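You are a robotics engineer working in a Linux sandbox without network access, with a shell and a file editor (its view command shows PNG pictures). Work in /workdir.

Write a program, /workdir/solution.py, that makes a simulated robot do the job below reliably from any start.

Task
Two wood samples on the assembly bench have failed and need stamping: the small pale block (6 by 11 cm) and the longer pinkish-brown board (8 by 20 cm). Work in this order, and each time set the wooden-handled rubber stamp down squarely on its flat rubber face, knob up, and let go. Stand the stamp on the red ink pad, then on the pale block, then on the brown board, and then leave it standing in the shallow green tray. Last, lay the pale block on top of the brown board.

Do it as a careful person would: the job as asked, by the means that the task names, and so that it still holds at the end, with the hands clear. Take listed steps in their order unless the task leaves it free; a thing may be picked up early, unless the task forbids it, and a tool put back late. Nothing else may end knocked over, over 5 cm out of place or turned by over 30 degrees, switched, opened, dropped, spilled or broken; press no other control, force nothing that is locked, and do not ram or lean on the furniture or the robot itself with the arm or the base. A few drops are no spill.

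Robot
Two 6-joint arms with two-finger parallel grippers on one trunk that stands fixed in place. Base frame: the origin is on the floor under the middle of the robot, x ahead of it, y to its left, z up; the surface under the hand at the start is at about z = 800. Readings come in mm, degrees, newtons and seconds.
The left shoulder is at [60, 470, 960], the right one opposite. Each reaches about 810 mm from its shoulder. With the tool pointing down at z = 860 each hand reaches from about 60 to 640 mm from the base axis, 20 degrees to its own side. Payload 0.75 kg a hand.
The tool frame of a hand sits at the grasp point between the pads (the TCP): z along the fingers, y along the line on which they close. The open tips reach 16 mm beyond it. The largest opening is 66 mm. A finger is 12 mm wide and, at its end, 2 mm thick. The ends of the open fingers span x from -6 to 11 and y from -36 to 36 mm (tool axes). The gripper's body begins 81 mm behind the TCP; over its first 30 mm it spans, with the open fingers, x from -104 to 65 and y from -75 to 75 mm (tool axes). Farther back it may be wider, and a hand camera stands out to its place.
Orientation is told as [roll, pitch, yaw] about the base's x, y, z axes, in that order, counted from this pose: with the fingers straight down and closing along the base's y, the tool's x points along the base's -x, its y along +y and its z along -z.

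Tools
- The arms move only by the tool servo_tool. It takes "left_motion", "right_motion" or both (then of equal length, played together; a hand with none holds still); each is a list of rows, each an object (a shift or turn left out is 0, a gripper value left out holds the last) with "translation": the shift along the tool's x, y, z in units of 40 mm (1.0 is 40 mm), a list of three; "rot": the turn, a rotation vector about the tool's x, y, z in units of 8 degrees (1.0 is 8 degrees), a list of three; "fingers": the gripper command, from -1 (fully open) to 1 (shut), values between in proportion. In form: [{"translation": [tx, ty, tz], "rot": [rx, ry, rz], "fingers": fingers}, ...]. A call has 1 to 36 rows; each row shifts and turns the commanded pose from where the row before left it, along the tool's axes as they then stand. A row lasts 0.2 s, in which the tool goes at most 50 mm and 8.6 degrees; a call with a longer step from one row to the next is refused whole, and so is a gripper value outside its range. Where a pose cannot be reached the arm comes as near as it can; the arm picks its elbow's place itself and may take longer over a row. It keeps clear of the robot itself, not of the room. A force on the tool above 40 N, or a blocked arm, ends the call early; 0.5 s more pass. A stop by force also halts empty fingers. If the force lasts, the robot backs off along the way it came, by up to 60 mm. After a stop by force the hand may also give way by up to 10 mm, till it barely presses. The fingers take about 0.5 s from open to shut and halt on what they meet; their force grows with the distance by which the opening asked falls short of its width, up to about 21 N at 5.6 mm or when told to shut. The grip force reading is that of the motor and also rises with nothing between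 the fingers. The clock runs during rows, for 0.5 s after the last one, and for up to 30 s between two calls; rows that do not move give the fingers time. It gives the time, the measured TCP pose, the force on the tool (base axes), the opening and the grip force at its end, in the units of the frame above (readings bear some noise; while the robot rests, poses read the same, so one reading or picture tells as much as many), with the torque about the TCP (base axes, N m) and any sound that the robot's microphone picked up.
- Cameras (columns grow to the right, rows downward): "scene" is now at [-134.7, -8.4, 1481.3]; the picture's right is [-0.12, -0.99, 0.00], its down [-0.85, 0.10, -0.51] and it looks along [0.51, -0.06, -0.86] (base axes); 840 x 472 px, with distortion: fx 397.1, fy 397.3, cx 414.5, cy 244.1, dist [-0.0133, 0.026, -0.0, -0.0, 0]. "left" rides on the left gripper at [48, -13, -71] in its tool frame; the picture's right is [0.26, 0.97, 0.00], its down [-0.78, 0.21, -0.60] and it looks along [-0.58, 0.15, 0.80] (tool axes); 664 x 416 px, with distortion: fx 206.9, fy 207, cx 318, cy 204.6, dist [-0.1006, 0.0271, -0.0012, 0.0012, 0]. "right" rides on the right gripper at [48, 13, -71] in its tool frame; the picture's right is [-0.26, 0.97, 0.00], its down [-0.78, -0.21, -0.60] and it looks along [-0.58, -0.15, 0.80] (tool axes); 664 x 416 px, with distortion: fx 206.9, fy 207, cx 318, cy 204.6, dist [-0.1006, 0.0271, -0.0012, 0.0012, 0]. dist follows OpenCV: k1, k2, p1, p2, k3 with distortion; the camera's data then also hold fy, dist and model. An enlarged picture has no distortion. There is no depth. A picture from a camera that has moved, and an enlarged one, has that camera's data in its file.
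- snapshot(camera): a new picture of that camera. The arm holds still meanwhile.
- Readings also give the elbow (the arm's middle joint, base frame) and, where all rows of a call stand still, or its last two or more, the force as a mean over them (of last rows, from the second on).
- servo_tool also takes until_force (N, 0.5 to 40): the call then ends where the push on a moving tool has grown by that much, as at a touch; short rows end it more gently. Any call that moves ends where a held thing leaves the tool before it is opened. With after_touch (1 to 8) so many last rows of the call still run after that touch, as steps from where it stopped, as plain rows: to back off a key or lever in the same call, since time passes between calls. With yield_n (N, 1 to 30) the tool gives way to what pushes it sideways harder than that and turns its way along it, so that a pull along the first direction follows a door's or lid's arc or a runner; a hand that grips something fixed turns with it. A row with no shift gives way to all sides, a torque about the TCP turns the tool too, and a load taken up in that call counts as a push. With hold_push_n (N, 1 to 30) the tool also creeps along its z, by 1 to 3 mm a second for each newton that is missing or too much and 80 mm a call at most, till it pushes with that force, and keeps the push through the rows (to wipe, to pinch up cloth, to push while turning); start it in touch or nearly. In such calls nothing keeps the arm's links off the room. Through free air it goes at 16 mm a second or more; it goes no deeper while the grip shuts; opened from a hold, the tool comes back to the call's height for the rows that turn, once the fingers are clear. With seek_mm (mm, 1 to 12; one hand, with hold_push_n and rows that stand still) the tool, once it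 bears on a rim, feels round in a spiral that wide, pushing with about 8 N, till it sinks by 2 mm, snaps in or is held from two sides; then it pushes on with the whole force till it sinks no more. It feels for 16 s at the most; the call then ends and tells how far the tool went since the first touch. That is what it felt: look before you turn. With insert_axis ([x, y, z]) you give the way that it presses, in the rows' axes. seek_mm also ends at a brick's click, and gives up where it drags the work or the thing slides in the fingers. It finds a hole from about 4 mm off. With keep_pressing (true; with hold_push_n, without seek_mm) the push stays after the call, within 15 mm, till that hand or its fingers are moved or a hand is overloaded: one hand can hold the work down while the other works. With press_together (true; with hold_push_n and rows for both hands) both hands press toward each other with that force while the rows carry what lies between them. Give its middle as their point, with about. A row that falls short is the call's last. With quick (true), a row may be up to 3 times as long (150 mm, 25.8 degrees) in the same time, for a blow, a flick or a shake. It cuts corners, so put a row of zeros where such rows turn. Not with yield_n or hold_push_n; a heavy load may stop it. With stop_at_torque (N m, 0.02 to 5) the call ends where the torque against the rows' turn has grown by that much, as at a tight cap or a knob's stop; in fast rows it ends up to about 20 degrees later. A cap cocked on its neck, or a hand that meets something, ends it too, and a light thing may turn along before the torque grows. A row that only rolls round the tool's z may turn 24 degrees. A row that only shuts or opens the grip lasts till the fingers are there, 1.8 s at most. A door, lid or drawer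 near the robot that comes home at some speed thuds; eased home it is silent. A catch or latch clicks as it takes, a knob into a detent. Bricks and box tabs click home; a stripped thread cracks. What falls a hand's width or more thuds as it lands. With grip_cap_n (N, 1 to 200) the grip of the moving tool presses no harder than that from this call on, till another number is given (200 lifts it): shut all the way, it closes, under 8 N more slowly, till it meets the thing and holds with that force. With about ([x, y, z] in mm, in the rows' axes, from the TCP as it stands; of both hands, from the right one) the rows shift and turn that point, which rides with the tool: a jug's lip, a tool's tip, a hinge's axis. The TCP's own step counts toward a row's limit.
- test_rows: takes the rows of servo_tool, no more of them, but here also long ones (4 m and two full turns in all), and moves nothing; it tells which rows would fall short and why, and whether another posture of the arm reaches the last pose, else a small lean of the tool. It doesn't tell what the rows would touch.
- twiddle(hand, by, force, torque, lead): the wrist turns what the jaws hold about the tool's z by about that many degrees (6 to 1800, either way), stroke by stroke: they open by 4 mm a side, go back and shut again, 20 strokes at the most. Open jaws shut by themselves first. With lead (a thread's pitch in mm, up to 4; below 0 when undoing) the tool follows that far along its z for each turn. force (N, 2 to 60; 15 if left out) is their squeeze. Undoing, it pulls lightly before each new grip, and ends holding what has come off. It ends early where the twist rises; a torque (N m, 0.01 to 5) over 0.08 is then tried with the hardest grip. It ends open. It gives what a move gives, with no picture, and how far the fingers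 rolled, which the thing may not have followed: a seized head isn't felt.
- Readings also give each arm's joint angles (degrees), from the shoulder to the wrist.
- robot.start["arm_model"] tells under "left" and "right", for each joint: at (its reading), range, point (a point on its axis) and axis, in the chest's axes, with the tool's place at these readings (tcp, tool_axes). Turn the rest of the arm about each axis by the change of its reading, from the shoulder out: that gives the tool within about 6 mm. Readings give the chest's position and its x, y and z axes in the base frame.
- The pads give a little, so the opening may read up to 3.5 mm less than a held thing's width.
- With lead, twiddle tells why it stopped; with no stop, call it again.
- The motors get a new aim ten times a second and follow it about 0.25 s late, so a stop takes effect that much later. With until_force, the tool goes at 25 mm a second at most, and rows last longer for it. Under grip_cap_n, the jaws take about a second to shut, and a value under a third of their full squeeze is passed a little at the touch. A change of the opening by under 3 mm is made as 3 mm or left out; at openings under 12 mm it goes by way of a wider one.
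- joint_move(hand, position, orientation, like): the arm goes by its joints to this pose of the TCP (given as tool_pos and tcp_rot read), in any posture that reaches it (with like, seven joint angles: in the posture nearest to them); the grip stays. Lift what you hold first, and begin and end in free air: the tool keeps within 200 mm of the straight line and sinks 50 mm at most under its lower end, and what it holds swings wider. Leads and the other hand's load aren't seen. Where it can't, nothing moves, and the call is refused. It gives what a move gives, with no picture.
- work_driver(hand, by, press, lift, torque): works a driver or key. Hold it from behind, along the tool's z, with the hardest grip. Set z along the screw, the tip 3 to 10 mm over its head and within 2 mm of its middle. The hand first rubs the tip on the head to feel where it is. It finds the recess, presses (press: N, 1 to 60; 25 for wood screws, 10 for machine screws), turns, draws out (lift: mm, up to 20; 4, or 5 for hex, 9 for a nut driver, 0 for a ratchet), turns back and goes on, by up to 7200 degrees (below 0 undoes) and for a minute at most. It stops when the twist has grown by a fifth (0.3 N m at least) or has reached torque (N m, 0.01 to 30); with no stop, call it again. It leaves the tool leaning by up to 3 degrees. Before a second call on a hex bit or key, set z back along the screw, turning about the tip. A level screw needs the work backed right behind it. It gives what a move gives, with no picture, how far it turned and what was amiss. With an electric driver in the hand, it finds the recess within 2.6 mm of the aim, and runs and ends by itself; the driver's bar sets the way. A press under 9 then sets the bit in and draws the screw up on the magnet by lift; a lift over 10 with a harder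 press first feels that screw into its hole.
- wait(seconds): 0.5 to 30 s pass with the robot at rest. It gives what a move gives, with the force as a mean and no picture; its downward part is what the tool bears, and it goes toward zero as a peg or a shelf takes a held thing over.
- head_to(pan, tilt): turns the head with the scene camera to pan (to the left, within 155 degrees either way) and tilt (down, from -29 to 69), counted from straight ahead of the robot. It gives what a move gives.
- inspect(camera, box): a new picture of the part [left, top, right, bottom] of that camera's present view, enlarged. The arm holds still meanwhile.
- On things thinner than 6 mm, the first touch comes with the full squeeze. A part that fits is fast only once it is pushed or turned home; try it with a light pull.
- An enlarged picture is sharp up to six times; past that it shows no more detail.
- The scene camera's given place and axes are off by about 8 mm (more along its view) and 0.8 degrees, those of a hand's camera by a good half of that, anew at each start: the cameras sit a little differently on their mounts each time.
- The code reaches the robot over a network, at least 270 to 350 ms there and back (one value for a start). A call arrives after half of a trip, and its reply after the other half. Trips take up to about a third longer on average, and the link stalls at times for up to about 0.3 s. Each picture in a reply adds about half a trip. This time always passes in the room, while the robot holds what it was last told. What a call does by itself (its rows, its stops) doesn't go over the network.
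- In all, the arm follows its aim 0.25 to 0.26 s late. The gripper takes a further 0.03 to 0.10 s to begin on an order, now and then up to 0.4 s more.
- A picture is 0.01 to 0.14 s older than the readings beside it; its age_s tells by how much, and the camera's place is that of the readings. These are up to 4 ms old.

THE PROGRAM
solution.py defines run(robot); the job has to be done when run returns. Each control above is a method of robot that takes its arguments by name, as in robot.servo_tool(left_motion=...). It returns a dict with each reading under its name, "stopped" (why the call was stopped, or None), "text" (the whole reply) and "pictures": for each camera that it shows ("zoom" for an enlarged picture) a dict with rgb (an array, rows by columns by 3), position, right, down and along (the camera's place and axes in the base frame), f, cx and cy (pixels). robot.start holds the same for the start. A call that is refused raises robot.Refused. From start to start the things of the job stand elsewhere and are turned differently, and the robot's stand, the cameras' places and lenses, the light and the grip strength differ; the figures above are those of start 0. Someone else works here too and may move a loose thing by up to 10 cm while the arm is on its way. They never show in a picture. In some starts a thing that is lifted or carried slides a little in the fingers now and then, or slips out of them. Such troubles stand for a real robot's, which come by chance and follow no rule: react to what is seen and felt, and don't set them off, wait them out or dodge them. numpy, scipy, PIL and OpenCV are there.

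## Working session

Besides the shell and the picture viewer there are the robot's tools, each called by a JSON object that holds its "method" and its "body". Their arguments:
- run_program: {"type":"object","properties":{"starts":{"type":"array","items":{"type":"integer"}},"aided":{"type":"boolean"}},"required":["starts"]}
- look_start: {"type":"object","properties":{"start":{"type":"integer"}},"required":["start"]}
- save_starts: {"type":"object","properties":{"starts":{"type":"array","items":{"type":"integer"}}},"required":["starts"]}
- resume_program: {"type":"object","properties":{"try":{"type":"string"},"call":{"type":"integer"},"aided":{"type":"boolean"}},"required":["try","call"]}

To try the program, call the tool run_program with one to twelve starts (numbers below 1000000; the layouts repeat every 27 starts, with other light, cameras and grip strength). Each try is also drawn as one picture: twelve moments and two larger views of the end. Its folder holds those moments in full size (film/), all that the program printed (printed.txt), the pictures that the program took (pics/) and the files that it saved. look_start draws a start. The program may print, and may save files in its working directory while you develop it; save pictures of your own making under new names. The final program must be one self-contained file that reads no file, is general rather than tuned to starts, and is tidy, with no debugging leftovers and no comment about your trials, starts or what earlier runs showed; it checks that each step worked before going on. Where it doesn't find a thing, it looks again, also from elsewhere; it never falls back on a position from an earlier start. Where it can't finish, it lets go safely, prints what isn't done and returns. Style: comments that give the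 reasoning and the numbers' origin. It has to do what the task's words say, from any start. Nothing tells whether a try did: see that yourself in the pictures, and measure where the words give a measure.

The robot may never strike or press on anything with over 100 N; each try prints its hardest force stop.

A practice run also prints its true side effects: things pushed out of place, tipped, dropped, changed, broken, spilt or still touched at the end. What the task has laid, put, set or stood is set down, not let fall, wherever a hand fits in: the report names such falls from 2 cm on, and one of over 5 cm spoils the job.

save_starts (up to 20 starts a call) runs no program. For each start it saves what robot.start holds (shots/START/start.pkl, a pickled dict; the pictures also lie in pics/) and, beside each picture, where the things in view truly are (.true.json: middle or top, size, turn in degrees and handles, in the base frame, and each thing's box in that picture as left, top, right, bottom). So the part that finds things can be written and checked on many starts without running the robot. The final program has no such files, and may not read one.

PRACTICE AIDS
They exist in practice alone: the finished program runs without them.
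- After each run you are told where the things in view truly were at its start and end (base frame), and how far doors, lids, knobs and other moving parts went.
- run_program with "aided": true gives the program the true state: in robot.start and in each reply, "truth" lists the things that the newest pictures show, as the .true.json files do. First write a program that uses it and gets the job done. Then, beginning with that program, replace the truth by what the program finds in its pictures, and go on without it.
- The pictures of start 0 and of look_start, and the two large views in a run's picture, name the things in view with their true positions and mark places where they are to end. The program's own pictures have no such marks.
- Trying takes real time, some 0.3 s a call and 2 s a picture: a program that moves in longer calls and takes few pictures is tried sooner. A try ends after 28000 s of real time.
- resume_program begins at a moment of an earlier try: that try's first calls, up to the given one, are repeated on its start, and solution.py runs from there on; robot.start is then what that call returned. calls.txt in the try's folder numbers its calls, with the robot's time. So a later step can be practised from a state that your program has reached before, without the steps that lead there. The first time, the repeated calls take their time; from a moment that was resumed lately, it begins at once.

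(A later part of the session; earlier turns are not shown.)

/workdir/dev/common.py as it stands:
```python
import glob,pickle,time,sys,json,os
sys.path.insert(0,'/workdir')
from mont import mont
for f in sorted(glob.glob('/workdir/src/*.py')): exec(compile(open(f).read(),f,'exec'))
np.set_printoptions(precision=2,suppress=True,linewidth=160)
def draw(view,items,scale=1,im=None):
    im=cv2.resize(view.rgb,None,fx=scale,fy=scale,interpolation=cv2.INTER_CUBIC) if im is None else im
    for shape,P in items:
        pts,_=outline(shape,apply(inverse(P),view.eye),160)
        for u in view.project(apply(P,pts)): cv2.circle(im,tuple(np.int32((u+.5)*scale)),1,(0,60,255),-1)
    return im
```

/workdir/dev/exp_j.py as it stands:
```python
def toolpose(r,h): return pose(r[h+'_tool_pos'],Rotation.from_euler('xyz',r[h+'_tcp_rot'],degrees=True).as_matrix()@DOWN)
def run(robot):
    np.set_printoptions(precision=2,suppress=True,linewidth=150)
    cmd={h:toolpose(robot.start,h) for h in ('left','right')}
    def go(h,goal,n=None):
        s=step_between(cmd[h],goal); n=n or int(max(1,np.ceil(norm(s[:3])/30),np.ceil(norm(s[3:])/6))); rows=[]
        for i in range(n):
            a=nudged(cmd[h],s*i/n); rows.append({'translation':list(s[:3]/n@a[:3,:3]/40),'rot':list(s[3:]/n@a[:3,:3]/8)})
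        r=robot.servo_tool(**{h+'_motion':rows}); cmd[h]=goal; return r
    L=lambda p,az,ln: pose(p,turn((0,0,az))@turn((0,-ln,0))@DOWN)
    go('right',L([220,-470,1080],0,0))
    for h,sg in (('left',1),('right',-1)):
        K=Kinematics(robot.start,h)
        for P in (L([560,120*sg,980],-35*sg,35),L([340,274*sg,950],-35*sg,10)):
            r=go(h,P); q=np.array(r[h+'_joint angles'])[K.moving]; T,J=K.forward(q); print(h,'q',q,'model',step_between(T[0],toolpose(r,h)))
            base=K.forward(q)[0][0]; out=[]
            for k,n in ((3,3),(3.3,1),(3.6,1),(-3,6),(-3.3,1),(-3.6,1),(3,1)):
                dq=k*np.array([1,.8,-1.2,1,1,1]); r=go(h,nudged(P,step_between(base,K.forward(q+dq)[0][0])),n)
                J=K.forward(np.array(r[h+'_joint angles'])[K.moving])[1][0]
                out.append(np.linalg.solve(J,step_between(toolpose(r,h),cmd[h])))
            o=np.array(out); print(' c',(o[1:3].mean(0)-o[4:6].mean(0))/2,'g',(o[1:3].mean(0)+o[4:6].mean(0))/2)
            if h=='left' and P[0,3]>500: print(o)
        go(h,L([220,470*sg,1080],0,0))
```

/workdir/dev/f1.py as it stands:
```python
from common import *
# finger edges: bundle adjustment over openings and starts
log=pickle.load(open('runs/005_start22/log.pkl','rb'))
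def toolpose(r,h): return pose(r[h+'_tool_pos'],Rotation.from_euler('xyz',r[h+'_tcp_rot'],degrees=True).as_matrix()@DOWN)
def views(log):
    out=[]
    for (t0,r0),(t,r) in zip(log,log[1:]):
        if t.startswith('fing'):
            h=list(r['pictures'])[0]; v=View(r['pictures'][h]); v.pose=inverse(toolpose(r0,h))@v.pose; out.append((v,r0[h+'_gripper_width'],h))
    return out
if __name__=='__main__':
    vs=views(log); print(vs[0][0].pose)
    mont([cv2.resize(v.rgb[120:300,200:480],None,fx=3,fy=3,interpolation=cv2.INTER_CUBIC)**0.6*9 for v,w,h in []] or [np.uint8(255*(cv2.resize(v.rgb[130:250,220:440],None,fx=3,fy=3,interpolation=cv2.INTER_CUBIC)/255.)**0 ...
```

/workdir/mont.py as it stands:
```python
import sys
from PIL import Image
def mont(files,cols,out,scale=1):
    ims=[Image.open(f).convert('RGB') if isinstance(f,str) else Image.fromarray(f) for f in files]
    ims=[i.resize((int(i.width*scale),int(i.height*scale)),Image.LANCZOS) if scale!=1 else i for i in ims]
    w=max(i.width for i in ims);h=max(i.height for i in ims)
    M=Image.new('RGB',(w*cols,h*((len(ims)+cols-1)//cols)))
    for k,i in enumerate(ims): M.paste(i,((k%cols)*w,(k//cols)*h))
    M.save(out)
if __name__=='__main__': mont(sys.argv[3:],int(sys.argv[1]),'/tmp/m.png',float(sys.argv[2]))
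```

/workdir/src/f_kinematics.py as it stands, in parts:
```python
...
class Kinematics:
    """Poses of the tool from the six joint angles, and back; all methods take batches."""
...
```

```bash
cd /workdir && cat dev/g1.py dev/e1.py dev/t3.py
```

```text
from f1 import *
from t3 import mosaic
FINGER=np.array([(14.1,13.4,-12),(8.65,.3,16.5),(-1.2,-.1,15.5),(-11,2.6,-12)])
def finger_edges(w):
    P=[];D=[]
    for s in (-1,1):
        k=(FINGER+[0,w/2,0])*[1,s,1]
        for i,n in enumerate((14,8,14)):
            t=np.linspace(.15,.85,n)[:,None]; P.append(k[i]+t*(k[i+1]-k[i])); D.append(np.tile(unit(k[i+1]-k[i]),(n,1)))
    return np.vstack(P),np.vstack(D)
FB=np.array([(9,0,17),(-2,0,16),(25,0,-35),(25,30,-40),(22,50,-55),(-40,0,-75),(-40,80,-75),(20,80,-75),(20,0,-75)])
def fingers(tool,w): return [apply(tool,(FB+[0,w/2,0])*[1,s,1]) for s in (-1,1)]
SH={'rubber stamp':STAMP,'ink pad':PAD,'ash test piece':BLOCK,'walnut sample board':BOARD,'kit tray':TRAY}
def truth(things):
    T={}
    for t in things:
        if t['name'] in SH and ('top' in t)==(t['name']=='ink pad') and ('centre' in t or 'top' in t):
            p=t.get('centre',t.get('top')); T[SH[t['name']].name]=(SH[t['name']],upright(p[0],p[1],800,t['yaw']))
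    return T
def bodies(items): return [apply(P,p) for s,P in items for p in s.parts]
def mountfix(r,h,pic=None):
    v=View(pic or r['pictures'][h]); v.pose=inverse(toolpose(r,h))@v.pose; w=r[h+'_gripper_width']
    best=max((fit_edges(v,lambda e:finger_edges(w),pose(g),np.array([4,4,5,.3,.3,.3]),(10,6,4,3,3)) for g in itertools.product((-4,0,4),(-4,0,4),(0,))),key=lambda f:f.support)
    return inverse(best.pose)@v.pose,best.support
def setup(s):
    log=pickle.load(open(f'runs/005_start{s}/log.pkl','rb')); st=log[0][1]
    sv=View(mosaic([r['pictures']['zoom'] for t,r in log if t=='tile']))
    T=truth([r for t,r in log if t=='scene'][0]['truth'])
    def fitall(): return {n:(sh,fit_shape(sv,sh,P,np.array([15,15,.01,.01,.01,3]),18).pose) for n,(sh,P) in T.items()}
    M=fitall(); mask=sv.without(bodies(M.values()),6)
    B=BenchMap(sv,mask); mounts={}; ms=[]
    for h in ('left','right'):
        mounts[h],sup=mountfix(st,h); v=View(st['pictures'][h]); v.pose=toolpose(st,h)@mounts[h]
        v.clear=v.without(fingers(toolpose(st,h),66))
        ok=B.locate(v,v.clear); ok=ok and B.locate(v,v.without(bodies(M.values()))); print(h,ok,sup,v.dbg)
        if ok: ms.append((v,B.match(v,v.without(bodies(M.values())),5,16)))
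    def res(x):
        out=[x[:2]/.8]
        for k,(v,(rays,mp,W)) in enumerate(ms):
            c=nudged(v.pose,x[2+6*k:8+6*k]); gap=on_bench(c[:3,3],rays@c[:3,:3].T)-on_bench(sv.eye,(mp-sv.eye)@turn((*x[:2],0)).T)
            out.append(np.einsum('nij,nj->ni',W,gap).ravel())
        return np.concatenate(out)
    r=least_squares(res,np.zeros(2+6*len(ms)),loss='cauchy'); print('tilt',r.x[:2],np.sqrt(np.diag(np.linalg.inv(r.jac.T@r.jac)))[:2])
    sv.pose=nudged(sv.pose,[0,0,0,*r.x[:2],0]); M=fitall()
    dz={n:fit_shape(sv,sh,P,np.array([15,15,15,.01,.01,3]),3) for n,(sh,P) in M.items()}
    print({n:(round(f.pose[2,3]-800,1),round(f.support,2)) for n,f in dz.items()})
    d=np.mean([dz[n].pose[2,3]-800 for n in ('brown board','pale block')]); sv.pose=nudged(sv.pose,[0,0,-d])
    T0=T; T={n:(SH_,nudged(f.pose,[0,0,-d])) for (n,f),(SH_,_) in zip(dz.items(),M.values())}
    for n in T: T[n][1][2,3]=800
    M=fitall(); B=BenchMap(sv,sv.without(bodies(M.values()),6))
    A=np.array([M[n][1][:2,3] for n in M]); Bt=np.array([T0[n][1][:2,3] for n in M]); S,_=cv2.estimateAffinePartial2D(A,Bt,method=cv2.LMEDS)
    z=lambda a:(a-a.mean(0))@[1,1j]; k=np.vdot(z(A),z(Bt))/np.vdot(z(A),z(A)); print('scale',abs(k).round(4),'rot',np.degrees(np.angle(k)).round(2),'shift',(Bt-A).mean(0),'res',abs(z(A)*k-z(Bt)))
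    return log,sv,M,B,mounts
if __name__=='__main__':
    ims=[];keep=[]
    for s in (1,8,12,19,22):
        print('== start',s); log,sv,M,B,mounts=setup(s); C=np.eye(4)
        for t,r in log:
            if t=='near': last=r
            if t in('snap','zoom'):
                h=list(r['pictures'])[0] if t=='snap' else h
                v=View(list(r['pictures'].values())[0]); tool=toolpose(last,h); 
                if t=='snap':
                    v.pose=C@tool@mounts[h]; v.clear=v.without(fingers(C@tool,66)); t0=time.time()
                    ok=B.locate(v,v.clear) and B.locate(v,v.without(bodies(M.values()))); C=v.pose@inverse(mounts[h])@inverse(tool)
                    f=fit_shape(v,STAMP,M['stamp'][1],np.array([5,5,3,2,2,3]),5)
                    print(h,ok,v.dbg[:2],v.dbg[2],'err',step_between(tool,C@tool),'stamp',step_between(M['stamp'][1],f.pose),round(f.support,2))
                    keep.append((v,M['stamp'][1]))
                else:
                    v.pose=C@tool@mounts[h]; keep.append((v,M['stamp'][1])); ims.append(draw(v,M.values()))
        keep.append((sv,M['stamp'][1]))
    mont(ims[:4],2,'/tmp/m.png'); pickle.dump([(v.__dict__,P) for v,P in keep if v.rgb.shape[1]<1000],open('/tmp/stampviews.pkl','wb'))
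from g1 import *
FLAT=np.array([6,6,.01,.01,.01,6])
def find_all(v):
    out={}
    G=bench_points(*WORK_AREA,4).reshape(-1,3)
    for sh in (PAD,TRAY,BOARD,BLOCK,STAMP):
        t0=time.time(); k=has_tint(v,sh,G+[0,0,62 if sh is STAMP else sh.size[2]])
        fs=search(v,sh,G[k],np.eye(4),v.clear,FLAT); out[sh.name]=(fs,k.mean(),time.time()-t0)
    return out
if __name__=='__main__':
  for s in (1,8,12,19,22):
    log=pickle.load(open(f'runs/005_start{s}/log.pkl','rb'))
    v=View(mosaic([r['pictures']['zoom'] for t,r in log if t=='tile']))
    T=truth(json.load(open(f'shots/{s}/pics/000_scene.true.json'))['things'])
    for n,(fs,k,t) in find_all(v).items():
        others=[f for f in fs if norm(f.pose[:2,3]-fs[0].pose[:2,3])>8]
        print(s,n,'gate %.2f t %.1f'%(k,t),'best %.2f'%merit(fs[0]),'next %.2f'%(merit(others[0]) if others else 0),fs[0].pose[:2,3]-T[n][1][:2,3],round((yaw_of(fs[0].pose)-yaw_of(T[n][1])+90)%180-90,1))
from v0 import *
import sys; sys.path.insert(0,'.')
from mont import mont
def mosaic(tiles):
    f=1500.; W,H=2460,920; canvas=np.zeros((H,W,3),np.uint8)
    for t in tiles:
        s=f/t['f']; A=np.array([[s,0,W/2-s*t['cx']],[0,s,H/2-s*t['cy']]])
        cv2.warpAffine(t['rgb'],A,(W,H),dst=canvas,flags=cv2.INTER_LINEAR,borderMode=cv2.BORDER_TRANSPARENT)
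    return dict(tiles[0],rgb=canvas,f=f,cx=W/2,cy=H/2)
if __name__=='__main__':
    out=[]
    for s in (8,19):
        log=pickle.load(open(f'runs/005_start{s}/log.pkl','rb'))
        out.append(mosaic([r['pictures']['zoom'] for t,r in log if t=='tile'])['rgb'])
    mont(out,1,'/tmp/m.png',0.65)
```

```bash
cd /workdir && sed -i 's/(-3.6,1),(3,1))/(-3.6,1),(3,6))/' dev/exp_j.py && cat src/a_*.py src/f_*.py dev/exp_j.py > solution.py; cat runs/007_start7/printed.txt | head -30
```

```text
left q [34.8 29.  70.6 -0.3 46.2  0.1] model [-0.    0.16  0.39 -0.   -0.06 -0.  ]
Traceback (most recent call last):
  File "solution.py", line 121, in run
    dq=k*np.array([1,.8,-1.2,1,1,1]); r=go(h,nudged(P,step_between(base,K.forward(q+dq)[0][0])),n)
                                        ~~^^^^^^^^^^^^^^^^^^^^^^^^^^^^^^^^^^^^^^^^^^^^^^^^^^^^^^^^
  File "solution.py", line 112, in go
    r=robot.servo_tool(**{h+'_motion':rows}); cmd[h]=goal; return r
Refused: row 1 steps farther than a row can; nothing moved
```

{"method": "run_program", "body": {"starts": [7,16]}}

```text
start 7: the program ran to its end; ended at 60 s after 35 calls; force stops 0; side effects: none; picture: runs/008_start7/film.png
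truly, at the start (base frame, mm): rubber stamp middle [426.0, 241.0, 839.0], turned 146.0 degrees; ink pad top [543.0, 251.0, 814.0], turned -175.0 degrees; ash test piece middle [260.0, 383.0, 809.0], turned -150.0 degrees; walnut sample board middle [288.0, 130.0, 815.0], turned -88.0 degrees; kit tray top [601.0, 56.0, 804.0], turned -169.0 degrees; stool leg middle [500.0, -470.0, 814.0], turned -90.0 degrees; stool leg middle [550.0, -470.0, 814.0], turned -90.0 degrees; stool leg middle [600.0, -470.0, 814.0], turned -90.0 degrees; ink pad middle [546.0, 215.0, 808.0], turned -175.0 degrees; carpenter pencil middle [475.0, 577.0, 803.0], turned -92.0 degrees; pencilled panel middle [590.0, -720.0, 808.0], turned 0.0 degrees
truly, at the end (base frame, mm): rubber stamp middle [426.0, 241.0, 839.0], turned 146.0 degrees; ink pad top [543.0, 251.0, 814.0], turned -175.0 degrees; ash test piece middle [260.0, 383.0, 809.0], turned -150.0 degrees; walnut sample board middle [288.0, 130.0, 815.0], turned -88.0 degrees; kit tray top [601.0, 56.0, 804.0], turned -169.0 degrees; stool leg middle [500.0, -470.0, 814.0], turned -90.0 degrees; carpenter pencil middle [475.0, 577.0, 803.0], turned -92.0 degrees; stool leg middle [550.0, -470.0, 814.0], turned -90.0 degrees; clamps drawer middle [390.0, -435.0, 668.0], slid to 0.0 (shut 0.0, open 312.0)
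truly, parts that move: palm sander run button slides from 0 (shut) to 5 (open) mm: -0 at the start, -0 to -0 on the way, -0 at the end; cordless driver trigger slides from 0 (shut) to 5 (open) mm: -0 at the start, -0 to -0 on the way, -0 at the end; palm sander pad turns from 0 (shut) to 360 (open) degrees: 0 at the start, 0 to 0 on the way, 0 at the end; cordless driver direction slider slides from 0 (shut) to 12 (open) mm: -0 at the start, -0 to -0 on the way, -0 at the end; bits drawer slides from 0 (shut) to 312 (open) mm: 0 at the start, 0 to 0 on the way, 0 at the end; clamps drawer slides from 0 (shut) to 312 (open) mm: 0 at the start, 0 to 0 on the way, 0 at the end
left q [34.8 28.9 70.7 -0.5 46.1  0.5] model [-0.19 -0.02 -0.26  0.01  0.06  0.04]
 c [ 0.19  1.14 -0.31  0.18 -0.01  0.16] g [-0.04 -1.18  0.37  0.26 -0.46 -0.06]
[[ 0.16 -0.14  0.3   0.65 -0.67  0.07]
 [ 0.16 -0.07 -0.01  0.37 -0.38  0.14]
 [ 0.13 -0.01  0.14  0.51 -0.56  0.07]
 [-0.2  -2.21  0.37  0.21 -0.31 -0.18]
 [-0.26 -2.39  0.81  0.17 -0.59 -0.24]
 [-0.2  -2.25  0.56 -0.01 -0.3  -0.21]
 [ 0.27  0.13 -0.41  0.32 -0.02  0.23]]
left q [ 35.3  -4.  118.1  -0.1  56.5   0.3] model [-0.08 -0.03 -0.17 -0.    0.07 -0.  ]
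 c [ 0.04  0.87 -0.62  0.17  0.38 -0.02] g [-0.1  -0.18 -0.2   0.52  0.   -0.25]
right q [34.9 29.1 70.6 -0.9 46.5  0.4] model [ 0.04  0.53  0.63  0.08 -0.01  0.03]
 c [ 0.04  1.11 -0.61  0.41  0.34 -0.16] g [ 0.01 -1.19  0.29  0.6  -0.45 -0.24]
right q [ 34.9  -4.2 117.7  -0.4  57.    0.2] model [-0.2   0.33 -0.1  -0.08  0.    0.12]
 c [-0.01  0.85 -0.58  0.35  0.34 -0.12] g [-0.03 -0.39 -0.03  0.58 -0.24 -0.33]

start 16: the program ran to its end; ended at 63 s after 35 calls; force stops 0; side effects: none; picture: runs/008_start16/film.png
truly, at the start (base frame, mm): rubber stamp middle [496.0, 292.0, 839.0], turned -97.0 degrees; ink pad top [589.0, 261.0, 814.0], turned -109.0 degrees; ash test piece middle [376.0, 345.0, 809.0], turned 41.0 degrees; walnut sample board middle [305.0, 183.0, 815.0], turned -167.0 degrees; kit tray top [453.0, -45.0, 804.0], turned -100.0 degrees; kit tray middle [453.0, -45.0, 815.0], turned -100.0 degrees; carpenter pencil middle [475.0, 577.0, 803.0], turned -92.0 degrees; ink pad middle [623.0, 249.0, 808.0], turned -109.0 degrees; moisture meter middle [570.0, 678.0, 814.0], turned 0.0 degrees; thickness gauge lifting lever middle [805.0, 550.0, 1017.0], turned to -0.0 degrees (shut 0.0, open 35.0); beech dowel middle [670.0, 610.0, 805.0], turned -80.0 degrees
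truly, at the end (base frame, mm): rubber stamp middle [496.0, 292.0, 839.0], turned -97.0 degrees; ink pad top [589.0, 261.0, 814.0], turned -109.0 degrees; ash test piece middle [376.0, 345.0, 809.0], turned 41.0 degrees; walnut sample board middle [305.0, 183.0, 815.0], turned -167.0 degrees; kit tray top [453.0, -45.0, 804.0], turned -100.0 degrees; stool leg middle [500.0, -470.0, 814.0], turned -90.0 degrees; carpenter pencil middle [475.0, 577.0, 803.0], turned -92.0 degrees; stool leg middle [550.0, -470.0, 814.0], turned -90.0 degrees; clamps drawer middle [390.0, -435.0, 668.0], slid to 0.0 (shut 0.0, open 312.0)
truly, parts that move: thickness gauge lifting lever turns from 0 (shut) to 35 (open) degrees: -0 at the start, -0 to -0 on the way, -0 at the end; palm sander run button slides from 0 (shut) to 5 (open) mm: -0 at the start, -0 to -0 on the way, -0 at the end; cordless driver trigger slides from 0 (shut) to 5 (open) mm: -0 at the start, -0 to -0 on the way, -0 at the end; palm sander pad turns from 0 (shut) to 360 (open) degrees: 0 at the start, 0 to 0 on the way, 0 at the end; cordless driver direction slider slides from 0 (shut) to 12 (open) mm: -0 at the start, -0 to -0 on the way, -0 at the end; bits drawer slides from 0 (shut) to 312 (open) mm: 0 at the start, 0 to 0 on the way, 0 at the end; clamps drawer slides from 0 (shut) to 312 (open) mm: 0 at the start, 0 to 0 on the way, 0 at the end
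left q [34.9 29.2 69.9 -0.6 46.5  0.4] model [-0.11 -0.06 -0.45  0.02  0.04 -0.04]
 c [ 0.05  1.32 -0.52  0.45  0.34 -0.16] g [-0.04 -1.1   0.21  0.56 -0.32 -0.07]
[[-0.08  0.31 -0.32  1.06 -0.1  -0.3 ]
 [-0.01  0.23 -0.32  0.93  0.02 -0.18]
 [ 0.03  0.21 -0.29  1.09  0.03 -0.28]
 [-0.08 -2.45  0.72 -0.06 -0.52  0.15]
 [ 0.   -2.39  0.78 -0.1  -0.75  0.13]
 [-0.17 -2.46  0.68  0.3  -0.55  0.05]
 [ 0.05  0.22 -0.36  0.79  0.23 -0.08]]
left q [ 34.9  -3.9 117.8  -0.5  56.7   0.1] model [-0.35  0.27 -0.48 -0.    0.06  0.03]
 c [ 0.19  0.95 -0.5   0.16  0.4   0.25] g [ 0.03 -0.27 -0.05  0.39 -0.04 -0.12]
right q [34.6 28.3 71.1  0.7 45.9  0. ] model [ 0.29 -0.35  0.21  0.05 -0.03 -0.04]
 c [ 0.09  1.36 -0.73  0.45  0.43 -0.12] g [ 0.27 -0.34 -0.41 -1.12 -0.07  0.43]
right q [ 34.9  -4.7 118.4   1.1  56.3  -0.1] model [ 0.2  -0.28 -0.26  0.02 -0.05 -0.04]
 c [ 0.12  0.81 -0.35  0.24  0.17  0.07] g [ 0.42  0.32 -0.4  -1.03  0.09  0.7 ]
```

```bash
cd /workdir && cat > /tmp/k.py <<'E'
import sys; sys.path.insert(0,'/workdir/dev')
from common import *
for s in (0,5):
    st=pickle.load(open(f'shots/{s}/start.pkl','rb'))
    print(st.keys())
    for h in ('left','right'):
        K=Kinematics(st,h); print(K.points,K.axes,K.home,K.tool,K.limits.T,sep='\n')
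    print(st['chest position'],st['chest axes'],{k:v for k,v in st['pictures']['left'].items() if k!='rgb'})
E
python3 /tmp/k.py; cat runs/008_start7/calls.txt | head -5 | cut -c1-300
```

```text
dict_keys(['stopped', 'text', 'clock', 'left_tool_pos', 'left_tcp_rot', 'left_ft_force', 'left_wrist_torque', 'left_gripper_width', 'left_grip_force', 'left_joint angles', 'left_elbow', 'right_tool_pos', 'right_tcp_rot', 'right_ft_force', 'right_wrist_torque', 'right_gripper_width', 'right_grip_force', 'right_joint angles', 'right_elbow', 'chest position', 'chest axes', 'head pan, tilt', 'pictures', 'arm_model'])
[[  60.1  470.1  912. ]
 [  60.1  470.1  960. ]
 [ 158.8  340.9 1219.1]
 [ 279.5  182.8 1198.3]
 [ 339.8  103.7 1188. ]
 [ 339.   104.8 1083.2]]
[[ 0.    0.   -1.  ]
 [ 0.79  0.61  0.  ]
 [ 0.79  0.61  0.  ]
 [-0.6   0.79  0.1 ]
 [ 0.79  0.61 -0.  ]
 [ 0.01 -0.01  1.  ]]
[52.64 20.88 75.07  0.02 84.82 52.57]
[[ -1.     0.    -0.01 338.3 ]
 [  0.     1.     0.01 105.8 ]
 [  0.01   0.01  -1.   988.2 ]
 [  0.     0.     0.     1.  ]]
[[-175. -104.    2. -175. -105. -175.]
 [ 175.   70.  178.  175.  126.  175.]]
[[  60.1 -469.9  911.9]
 [  60.1 -469.9  960. ]
 [ 106.3 -415.9 1257.5]
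 [ 234.2 -266.6 1294.5]
 [ 298.1 -192.  1313. ]
 [ 297.5 -192.8 1208.2]]
[[ 0.    0.    1.  ]
 [-0.76  0.65  0.  ]
 [-0.76  0.65  0.  ]
 [ 0.64  0.75  0.18]
 [-0.76  0.65  0.  ]
 [-0.01 -0.01 -1.  ]]
[ 49.42   2.21  77.12   0.   101.22  49.32]
[[  -1.     -0.     -0.01  296.9 ]
 [  -0.      1.     -0.01 -193.5 ]
 [   0.01   -0.01   -1.   1113.2 ]
 [   0.      0.      0.      1.  ]]
[[-175. -104.    2. -175. -105. -175.]
 [ 175.   70.  178.  175.  126.  175.]]
[0.1, 0.1, 960.0] [[1.0, 0.0, 0.0], [0.0, 1.0, 0.0], [0.0, 0.0, 1.0]] {'position': array([ 290.8,   92.5, 1058.9]), 'right': array([-0.26,  0.97,  0.01]), 'down': array([0.78, 0.2 , 0.59]), 'along': array([ 0.57,  0.16, -0.8 ]), 'f': 206.9, 'cx': 318.0, 'cy': 204.6, 'fy': 207.0, 'dist': array([-0.1 ,  0.03, -0.  ,  0.  ,  0.  ]), 'model': 'radial', 'age_s': 0.11}
dict_keys(['stopped', 'text', 'clock', 'left_tool_pos', 'left_tcp_rot', 'left_ft_force', 'left_wrist_torque', 'left_gripper_width', 'left_grip_force', 'left_joint angles', 'left_elbow', 'right_tool_pos', 'right_tcp_rot', 'right_ft_force', 'right_wrist_torque', 'right_gripper_width', 'right_grip_force', 'right_joint angles', 'right_elbow', 'chest position', 'chest axes', 'head pan, tilt', 'pictures', 'arm_model'])
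[[  59.9  469.9  912.1]
 [  59.9  469.9  960.1]
 [ 145.   362.8 1233.7]
 [ 268.   208.1 1203.4]
 [ 329.5  130.7 1188.3]
 [ 328.9  131.7 1083.5]]
[[ 0.    0.   -1.  ]
 [ 0.78  0.62  0.  ]
 [ 0.78  0.62  0.  ]
 [-0.62  0.77  0.15]
 [ 0.78  0.62  0.  ]
 [ 0.01 -0.01  1.  ]]
[51.52 15.33 83.37 -0.08 81.9  51.44]
[[ -1.     0.    -0.   328.5 ]
 [  0.     1.     0.01 132.5 ]
 [  0.     0.01  -1.   988.6 ]
 [  0.     0.     0.     1.  ]]
[[-175. -104.    2. -175. -105. -175.]
 [ 175.   70.  178.  175.  126.  175.]]
[[  59.9 -470.1  912. ]
 [  59.9 -470.1  960.1]
 [ 142.7 -366.  1235.5]
 [ 266.9 -209.7 1248.1]
 [ 329.  -131.6 1254.4]
 [ 328.5 -132.4 1149.6]]
[[ 0.    0.    1.  ]
 [-0.78  0.62  0.  ]
 [-0.78  0.62  0.  ]
 [ 0.62  0.78  0.06]
 [-0.78  0.62 -0.  ]
 [-0.   -0.01 -1.  ]]
[51.52 14.55 71.85 -0.07 94.07 51.33]
[[  -1.     -0.     -0.    328.2 ]
 [  -0.      1.     -0.01 -133.  ]
 [   0.     -0.01   -1.   1054.6 ]
 [   0.      0.      0.      1.  ]]
[[-175. -104.    2. -175. -105. -175.]
 [ 175.   70.  178.  175.  126.  175.]]
[-0.1, -0.1, 960.1] [[1.0, 0.0, 0.0], [0.0, 1.0, 0.0], [0.0, 0.0, 1.0]] {'position': array([ 280.6,  119.1, 1059. ]), 'right': array([-0.25,  0.97,  0.01]), 'down': array([0.78, 0.2 , 0.59]), 'along': array([ 0.57,  0.16, -0.8 ]), 'f': 206.9, 'cx': 318.0, 'cy': 204.6, 'fy': 207.0, 'dist': array([-0.1 ,  0.03, -0.  ,  0.  ,  0.  ]), 'model': 'radial', 'age_s': 0.048}
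1 2.3 s servo_tool
2 5.5 s servo_tool
3 6.9 s servo_tool
4 7.9 s servo_tool
5 8.9 s servo_tool
```

```bash
cd /workdir && cat > src/a_geometry.py <<'E'
import itertools
from collections import namedtuple
from functools import cached_property

import cv2
import numpy as np
from scipy.optimize import least_squares
from scipy.spatial.transform import Rotation

# ---------------------------------------------------------------------------
# Poses: 4 x 4 matrices or stacks of them, in mm and degrees
# ---------------------------------------------------------------------------

BENCH_Z = 800.0
UP = np.array([0.0, 0.0, 1.0])
DOWN = np.diag([-1.0, 1.0, -1.0])  # the tool's axes at roll = pitch = yaw = 0


def pose(position=(0, 0, 0), axes=np.eye(3)):
    matrix = np.zeros(np.shape(position)[:-1] + (4, 4))
    matrix[..., :3, :3], matrix[..., :3, 3], matrix[..., 3, 3] = axes, position, 1
    return matrix


def turn(vector):
    return Rotation.from_rotvec(vector, degrees=True).as_matrix()


def turn_vector(axes):
    return Rotation.from_matrix(axes).as_rotvec(degrees=True)


def upright(x, y, z, yaw):
    return pose((x, y, z), turn((0, 0, yaw)))


def inverse(matrix):
    return np.linalg.inv(matrix)


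def apply(matrix, points):
    return np.asarray(points) @ matrix[:3, :3].T + matrix[:3, 3]


def nudged(matrix, step):
    """The pose shifted by step[:3] and turned about its own origin by step[3:], in base axes."""
    step = np.append(step, np.zeros(6 - len(step)))
    return pose(matrix[..., :3, 3] + step[:3], turn(step[3:]) @ matrix[..., :3, :3])


def step_between(start, end):
    """The step that `nudged` needs to get from start to end."""
    return np.append(end[:3, 3] - start[:3, 3], turn_vector(end[:3, :3] @ start[:3, :3].T))


def line(start, end, millimetres, degrees):
    """Evenly spaced poses after the start and up to the end, no farther apart than told."""
    step = step_between(start, end)
    count = int(max(norm(step[:3]) / millimetres, norm(step[3:]) / degrees)) + 1
    return [nudged(start, step * k / count) for k in range(1, count + 1)]


def yaw_of(matrix):
    return np.degrees(np.arctan2(matrix[1, 0], matrix[0, 0]))


def tilt_of(matrix):
    return np.degrees(np.arccos(np.clip(matrix[2, 2], -1, 1)))


def norm(vectors):
    return np.linalg.norm(vectors, axis=-1)


def unit(vectors):
    return vectors / (norm(vectors)[..., None] + 1e-9)
E
cat > src/f_kinematics.py <<'E'


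# ---------------------------------------------------------------------------
# The arm's joints
# ---------------------------------------------------------------------------

def swing(axis, start, end):
    """The angle about the axis that turns the start vectors toward the end vectors."""
    return np.degrees(np.arctan2(np.cross(start, end) @ axis,
                                 np.sum(start * end, -1) - (start @ axis) * (end @ axis)))


class Arm:
    """Tool poses from joint angles and back, for stacks of either.

    The first two axes meet in the shoulder and the last three in the wrist, so the wrist's
    place gives the first three angles and the tool's axes give the rest.
    """

    def __init__(self, start, side):
        model = start["arm_model"][side]
        moving = [k for k, (low, high) in enumerate(model["range"]) if high > low]
        chest = pose(start["chest position"], np.transpose(start["chest axes"]))
        self.home, self.limits = (np.array(model[key])[moving] for key in ("at", "range"))
        self.points = apply(chest, np.array(model["point"])[moving])
        self.axes = unit(np.array(model["axis"])[moving] @ chest[:3, :3].T)
        self.tool = chest @ pose(model["tcp"], Rotation.from_matrix(np.transpose(model["tool_axes"])).as_matrix())
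        self.shoulder, self.elbow, self.wrist = self.points[[1, 2, 4]]

    def turns(self, joint, angles):
        return turn(np.outer(angles, self.axes[joint]))

    def tools(self, angles):
        chain = np.eye(4)
        for joint, point in enumerate(self.points):
            axes = self.turns(joint, angles[:, joint] - self.home[joint])
            chain = chain @ pose(point - axes @ point, axes)
        return chain @ self.tool

    def stretch(self, tools):
        """The vectors from the shoulder to the wrist."""
        return (tools @ inverse(self.tool) @ np.append(self.wrist, 1))[..., :3] - self.shoulder

    def angles(self, tools):
        """The posture with the elbow up and the wrist bent forward, in which the arms start."""
        tools = np.reshape(tools, (-1, 4, 4))
        upper, fore = self.elbow - self.shoulder, self.wrist - self.elbow
        stretch = self.stretch(tools)

        def bend(length):
            cosine = (length ** 2 - upper @ upper - fore @ fore) / (2 * norm(upper) * norm(fore))
            return np.degrees(np.arccos(np.clip(cosine, -1, 1)))

        def undo(joint, angles, vectors):
            return (vectors[:, None] @ self.turns(joint, angles))[:, 0]

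        first = swing(self.axes[0], upper + fore, stretch)
        third = bend(norm(stretch)) - bend(norm(upper + fore))
        second = swing(self.axes[1], upper + self.turns(2, third) @ fore, undo(0, first, stretch))
        along, across = tools[:, :3, 2], tools[:, :3, 0]
        for joint, angles in enumerate((first, second, third)):
            along, across = undo(joint, angles, along), undo(joint, angles, across)
        fourth = swing(self.axes[3], self.tool[:3, 2], along)
        fifth = swing(self.axes[4], self.tool[:3, 2], undo(3, fourth, along))
        sixth = swing(self.axes[5], self.tool[:3, 0], undo(4, fifth, undo(3, fourth, across)))
        return (np.stack([first, second, third, fourth, fifth, sixth], -1) + self.home + 180) % 360 - 180
E
cat > /tmp/k.py <<'E'
import sys; sys.path.insert(0,'/workdir/dev')
from common import *
for s in (0,5,9):
    st=pickle.load(open(f'shots/{s}/start.pkl','rb'))
    for h in ('left','right'):
        K=Arm(st,h); rng=np.random.default_rng(0)
        q=rng.uniform([-20,-20,30,-100,10,-160],[100,50,120,100,120,160],(20000,6)); t0=time.time(); T=K.tools(q); q2=K.angles(T)
        ok=norm(K.stretch(T)[:,:2])>150
        print(np.abs(q2-q)[ok].max(0),time.time()-t0,K.angles(toolpose(st,h)),st[h+'_joint angles'])
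E
python3 /tmp/k.py; grep -n "inspect" runs/005_start1/calls.txt | head -3; python3 - <<'E'
import pickle
log=pickle.load(open('/workdir/runs/005_start1/log.pkl','rb'))
print([t for t,r in log])
for t,r in log:
    if t=='tile': z=r['pictures']['zoom']; print(z['f'],z['cx'],z['cy'],z['position'],z['along'])
print(log[0][1]['pictures']['scene']['f'])
E
```

```text
5:5 8.7 s inspect
6:6 9.2 s inspect
7:7 9.7 s inspect
['start', 'parkL', 'parkR', 'scene', 'tile', 'tile', 'tile', 'tile', 'tile', 'tile', 'w', 'fing66', 'w', 'fing45', 'w', 'fing30', 'w', 'fing0', 'w', 'fing66', 'near', 'snap', 'near', 'snap', 'near', 'snap', 'near', 'snap', 'zoom', 'near', 'snap', 'up']
1500.9 1231.0 465.2 [-124.6    4.5 1492.6] [ 0.6273  0.0338 -0.7781]
1499.7 1230.4 15.1 [-124.6    4.5 1492.6] [ 0.6273  0.0338 -0.7781]
1494.9 422.3 464.3 [-124.6    4.5 1492.6] [ 0.6273  0.0338 -0.7781]
1494.9 422.3 15.6 [-124.6    4.5 1492.6] [ 0.6273  0.0338 -0.7781]
1500.9 -386.5 465.2 [-124.6    4.5 1492.6] [ 0.6273  0.0338 -0.7781]
1500.9 -386.5 15.1 [-124.6    4.5 1492.6] [ 0.6273  0.0338 -0.7781]
310.2Traceback (most recent call last):
  File "/tmp/k.py", line 9, in <module>
    print(np.abs(q2-q)[ok].max(0),time.time()-t0,K.angles(toolpose(st,h)),st[h+'_joint angles'])
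                                                          ^^^^^^^^
NameError: name 'toolpose' is not defined
```

```bash
cd /workdir && cat >> dev/common.py <<'E'
def toolpose(r,h): return pose(r[h+'_tool_pos'],Rotation.from_euler('xyz',r[h+'_tcp_rot'],degrees=True).as_matrix()@DOWN)
SH={'rubber stamp':STAMP,'ink pad':PAD,'ash test piece':BLOCK,'walnut sample board':BOARD,'kit tray':TRAY}
def truth(things):
    T={}
    for t in things:
        if t['name'] in SH and ('top' in t)==(t['name']=='ink pad') and ('centre' in t or 'top' in t):
            p=t.get('centre',t.get('top')); T[SH[t['name']]]=upright(p[0],p[1],800,t['yaw'])
    return T
def layout(s): return truth(json.load(open(f'/workdir/shots/{s%27}/pics/000_scene.true.json'))['things'])
E
python3 /tmp/k.py; python3 - <<'E'
import pickle,sys
sys.path.insert(0,'/workdir')
from mont import mont
ims=[]
for s in (1,12):
    log=pickle.load(open(f'/workdir/runs/005_start{s}/log.pkl','rb'))
    for t,r in log:
        if t in('fing66','fing30','snap'): ims.append(list(r['pictures'].values())[0]['rgb'])
print(len(ims)); mont([ims[i] for i in (0,1,3,5,7,8,11,13,15)],3,'/tmp/m.png',0.85)
E
python3 -c "
import json; d=json.load(open('/workdir/shots/3/pics/000_scene.true.json')); print([t for t in d['things'] if t['name'] in ('kit tray','ink pad','rubber stamp')])"
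```

```text
[0.07 0.06 0.11 0.4  0.13 0.4 ] 0.0543975830078125 [[52.67 20.84 75.11 -0.01 84.8  52.62]] [52.6, 20.9, 0.0, 75.1, 0.0, 84.8, 52.6]
[0.04 0.05 0.1  0.42 0.11 0.42] 0.05488467216491699 [[ 49.42   2.14  77.19   0.   101.19  49.28]] [49.4, 2.2, 0.0, 77.1, 0.0, 101.2, 49.3]
[0.03 0.06 0.13 0.32 0.09 0.31] 0.05327177047729492 [[51.5  15.33 83.36 -0.04 81.91 51.46]] [51.5, 15.3, 0.0, 83.4, -0.1, 81.9, 51.4]
[0.04 0.09 0.18 0.3  0.09 0.29] 0.052385807037353516 [[51.51 14.61 71.75 -0.05 94.11 51.36]] [51.5, 14.5, 0.0, 71.9, -0.1, 94.1, 51.3]
[0.04 0.04 0.08 0.31 0.09 0.31] 0.052881479263305664 [[ 26.27 -13.44  99.67  -0.02  94.16  26.23]] [26.3, -13.5, 0.0, 99.7, 0.0, 94.2, 26.2]
[0.08 0.06 0.12 0.32 0.09 0.31] 0.0513613224029541 [[64.5  39.88 43.63  0.02 97.48 64.35]] [64.5, 39.8, 0.0, 43.7, 0.1, 97.4, 64.4]
16
[{'name': 'rubber stamp', 'centre': [425.0, 178.0, 839.0], 'size': [62.0, 32.0, 78.0], 'yaw': -166.0, 'tilt': 0, 'foot_top_z': [800.0, 878.0], 'handles': [[425.0, 178.0, 861.0]], 'box': [255, 182, 282, 216]}, {'name': 'ink pad', 'top': [654.0, 200.0, 814.0], 'size': [96.0, 58.0], 'yaw': 83.0}, {'name': 'kit tray', 'top': [499.0, -126.0, 804.0], 'size': [154.0, 94.0], 'yaw': -7.0}, {'name': 'kit tray', 'centre': [499.0, -126.0, 815.0], 'size': [170.0, 110.0, 30.0], 'yaw': -7.0, 'tilt': 0, 'foot_top_z': [800.0, 830.0], 'box': [361, 121, 414, 184]}, {'name': 'ink pad', 'centre': [618.0, 205.0, 808.0], 'size': [110.0, 144.0, 16.0], 'yaw': 83.0, 'tilt': 0, 'foot_top_z': [800.0, 816.0], 'box': [231, 125, 278, 174]}]
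```

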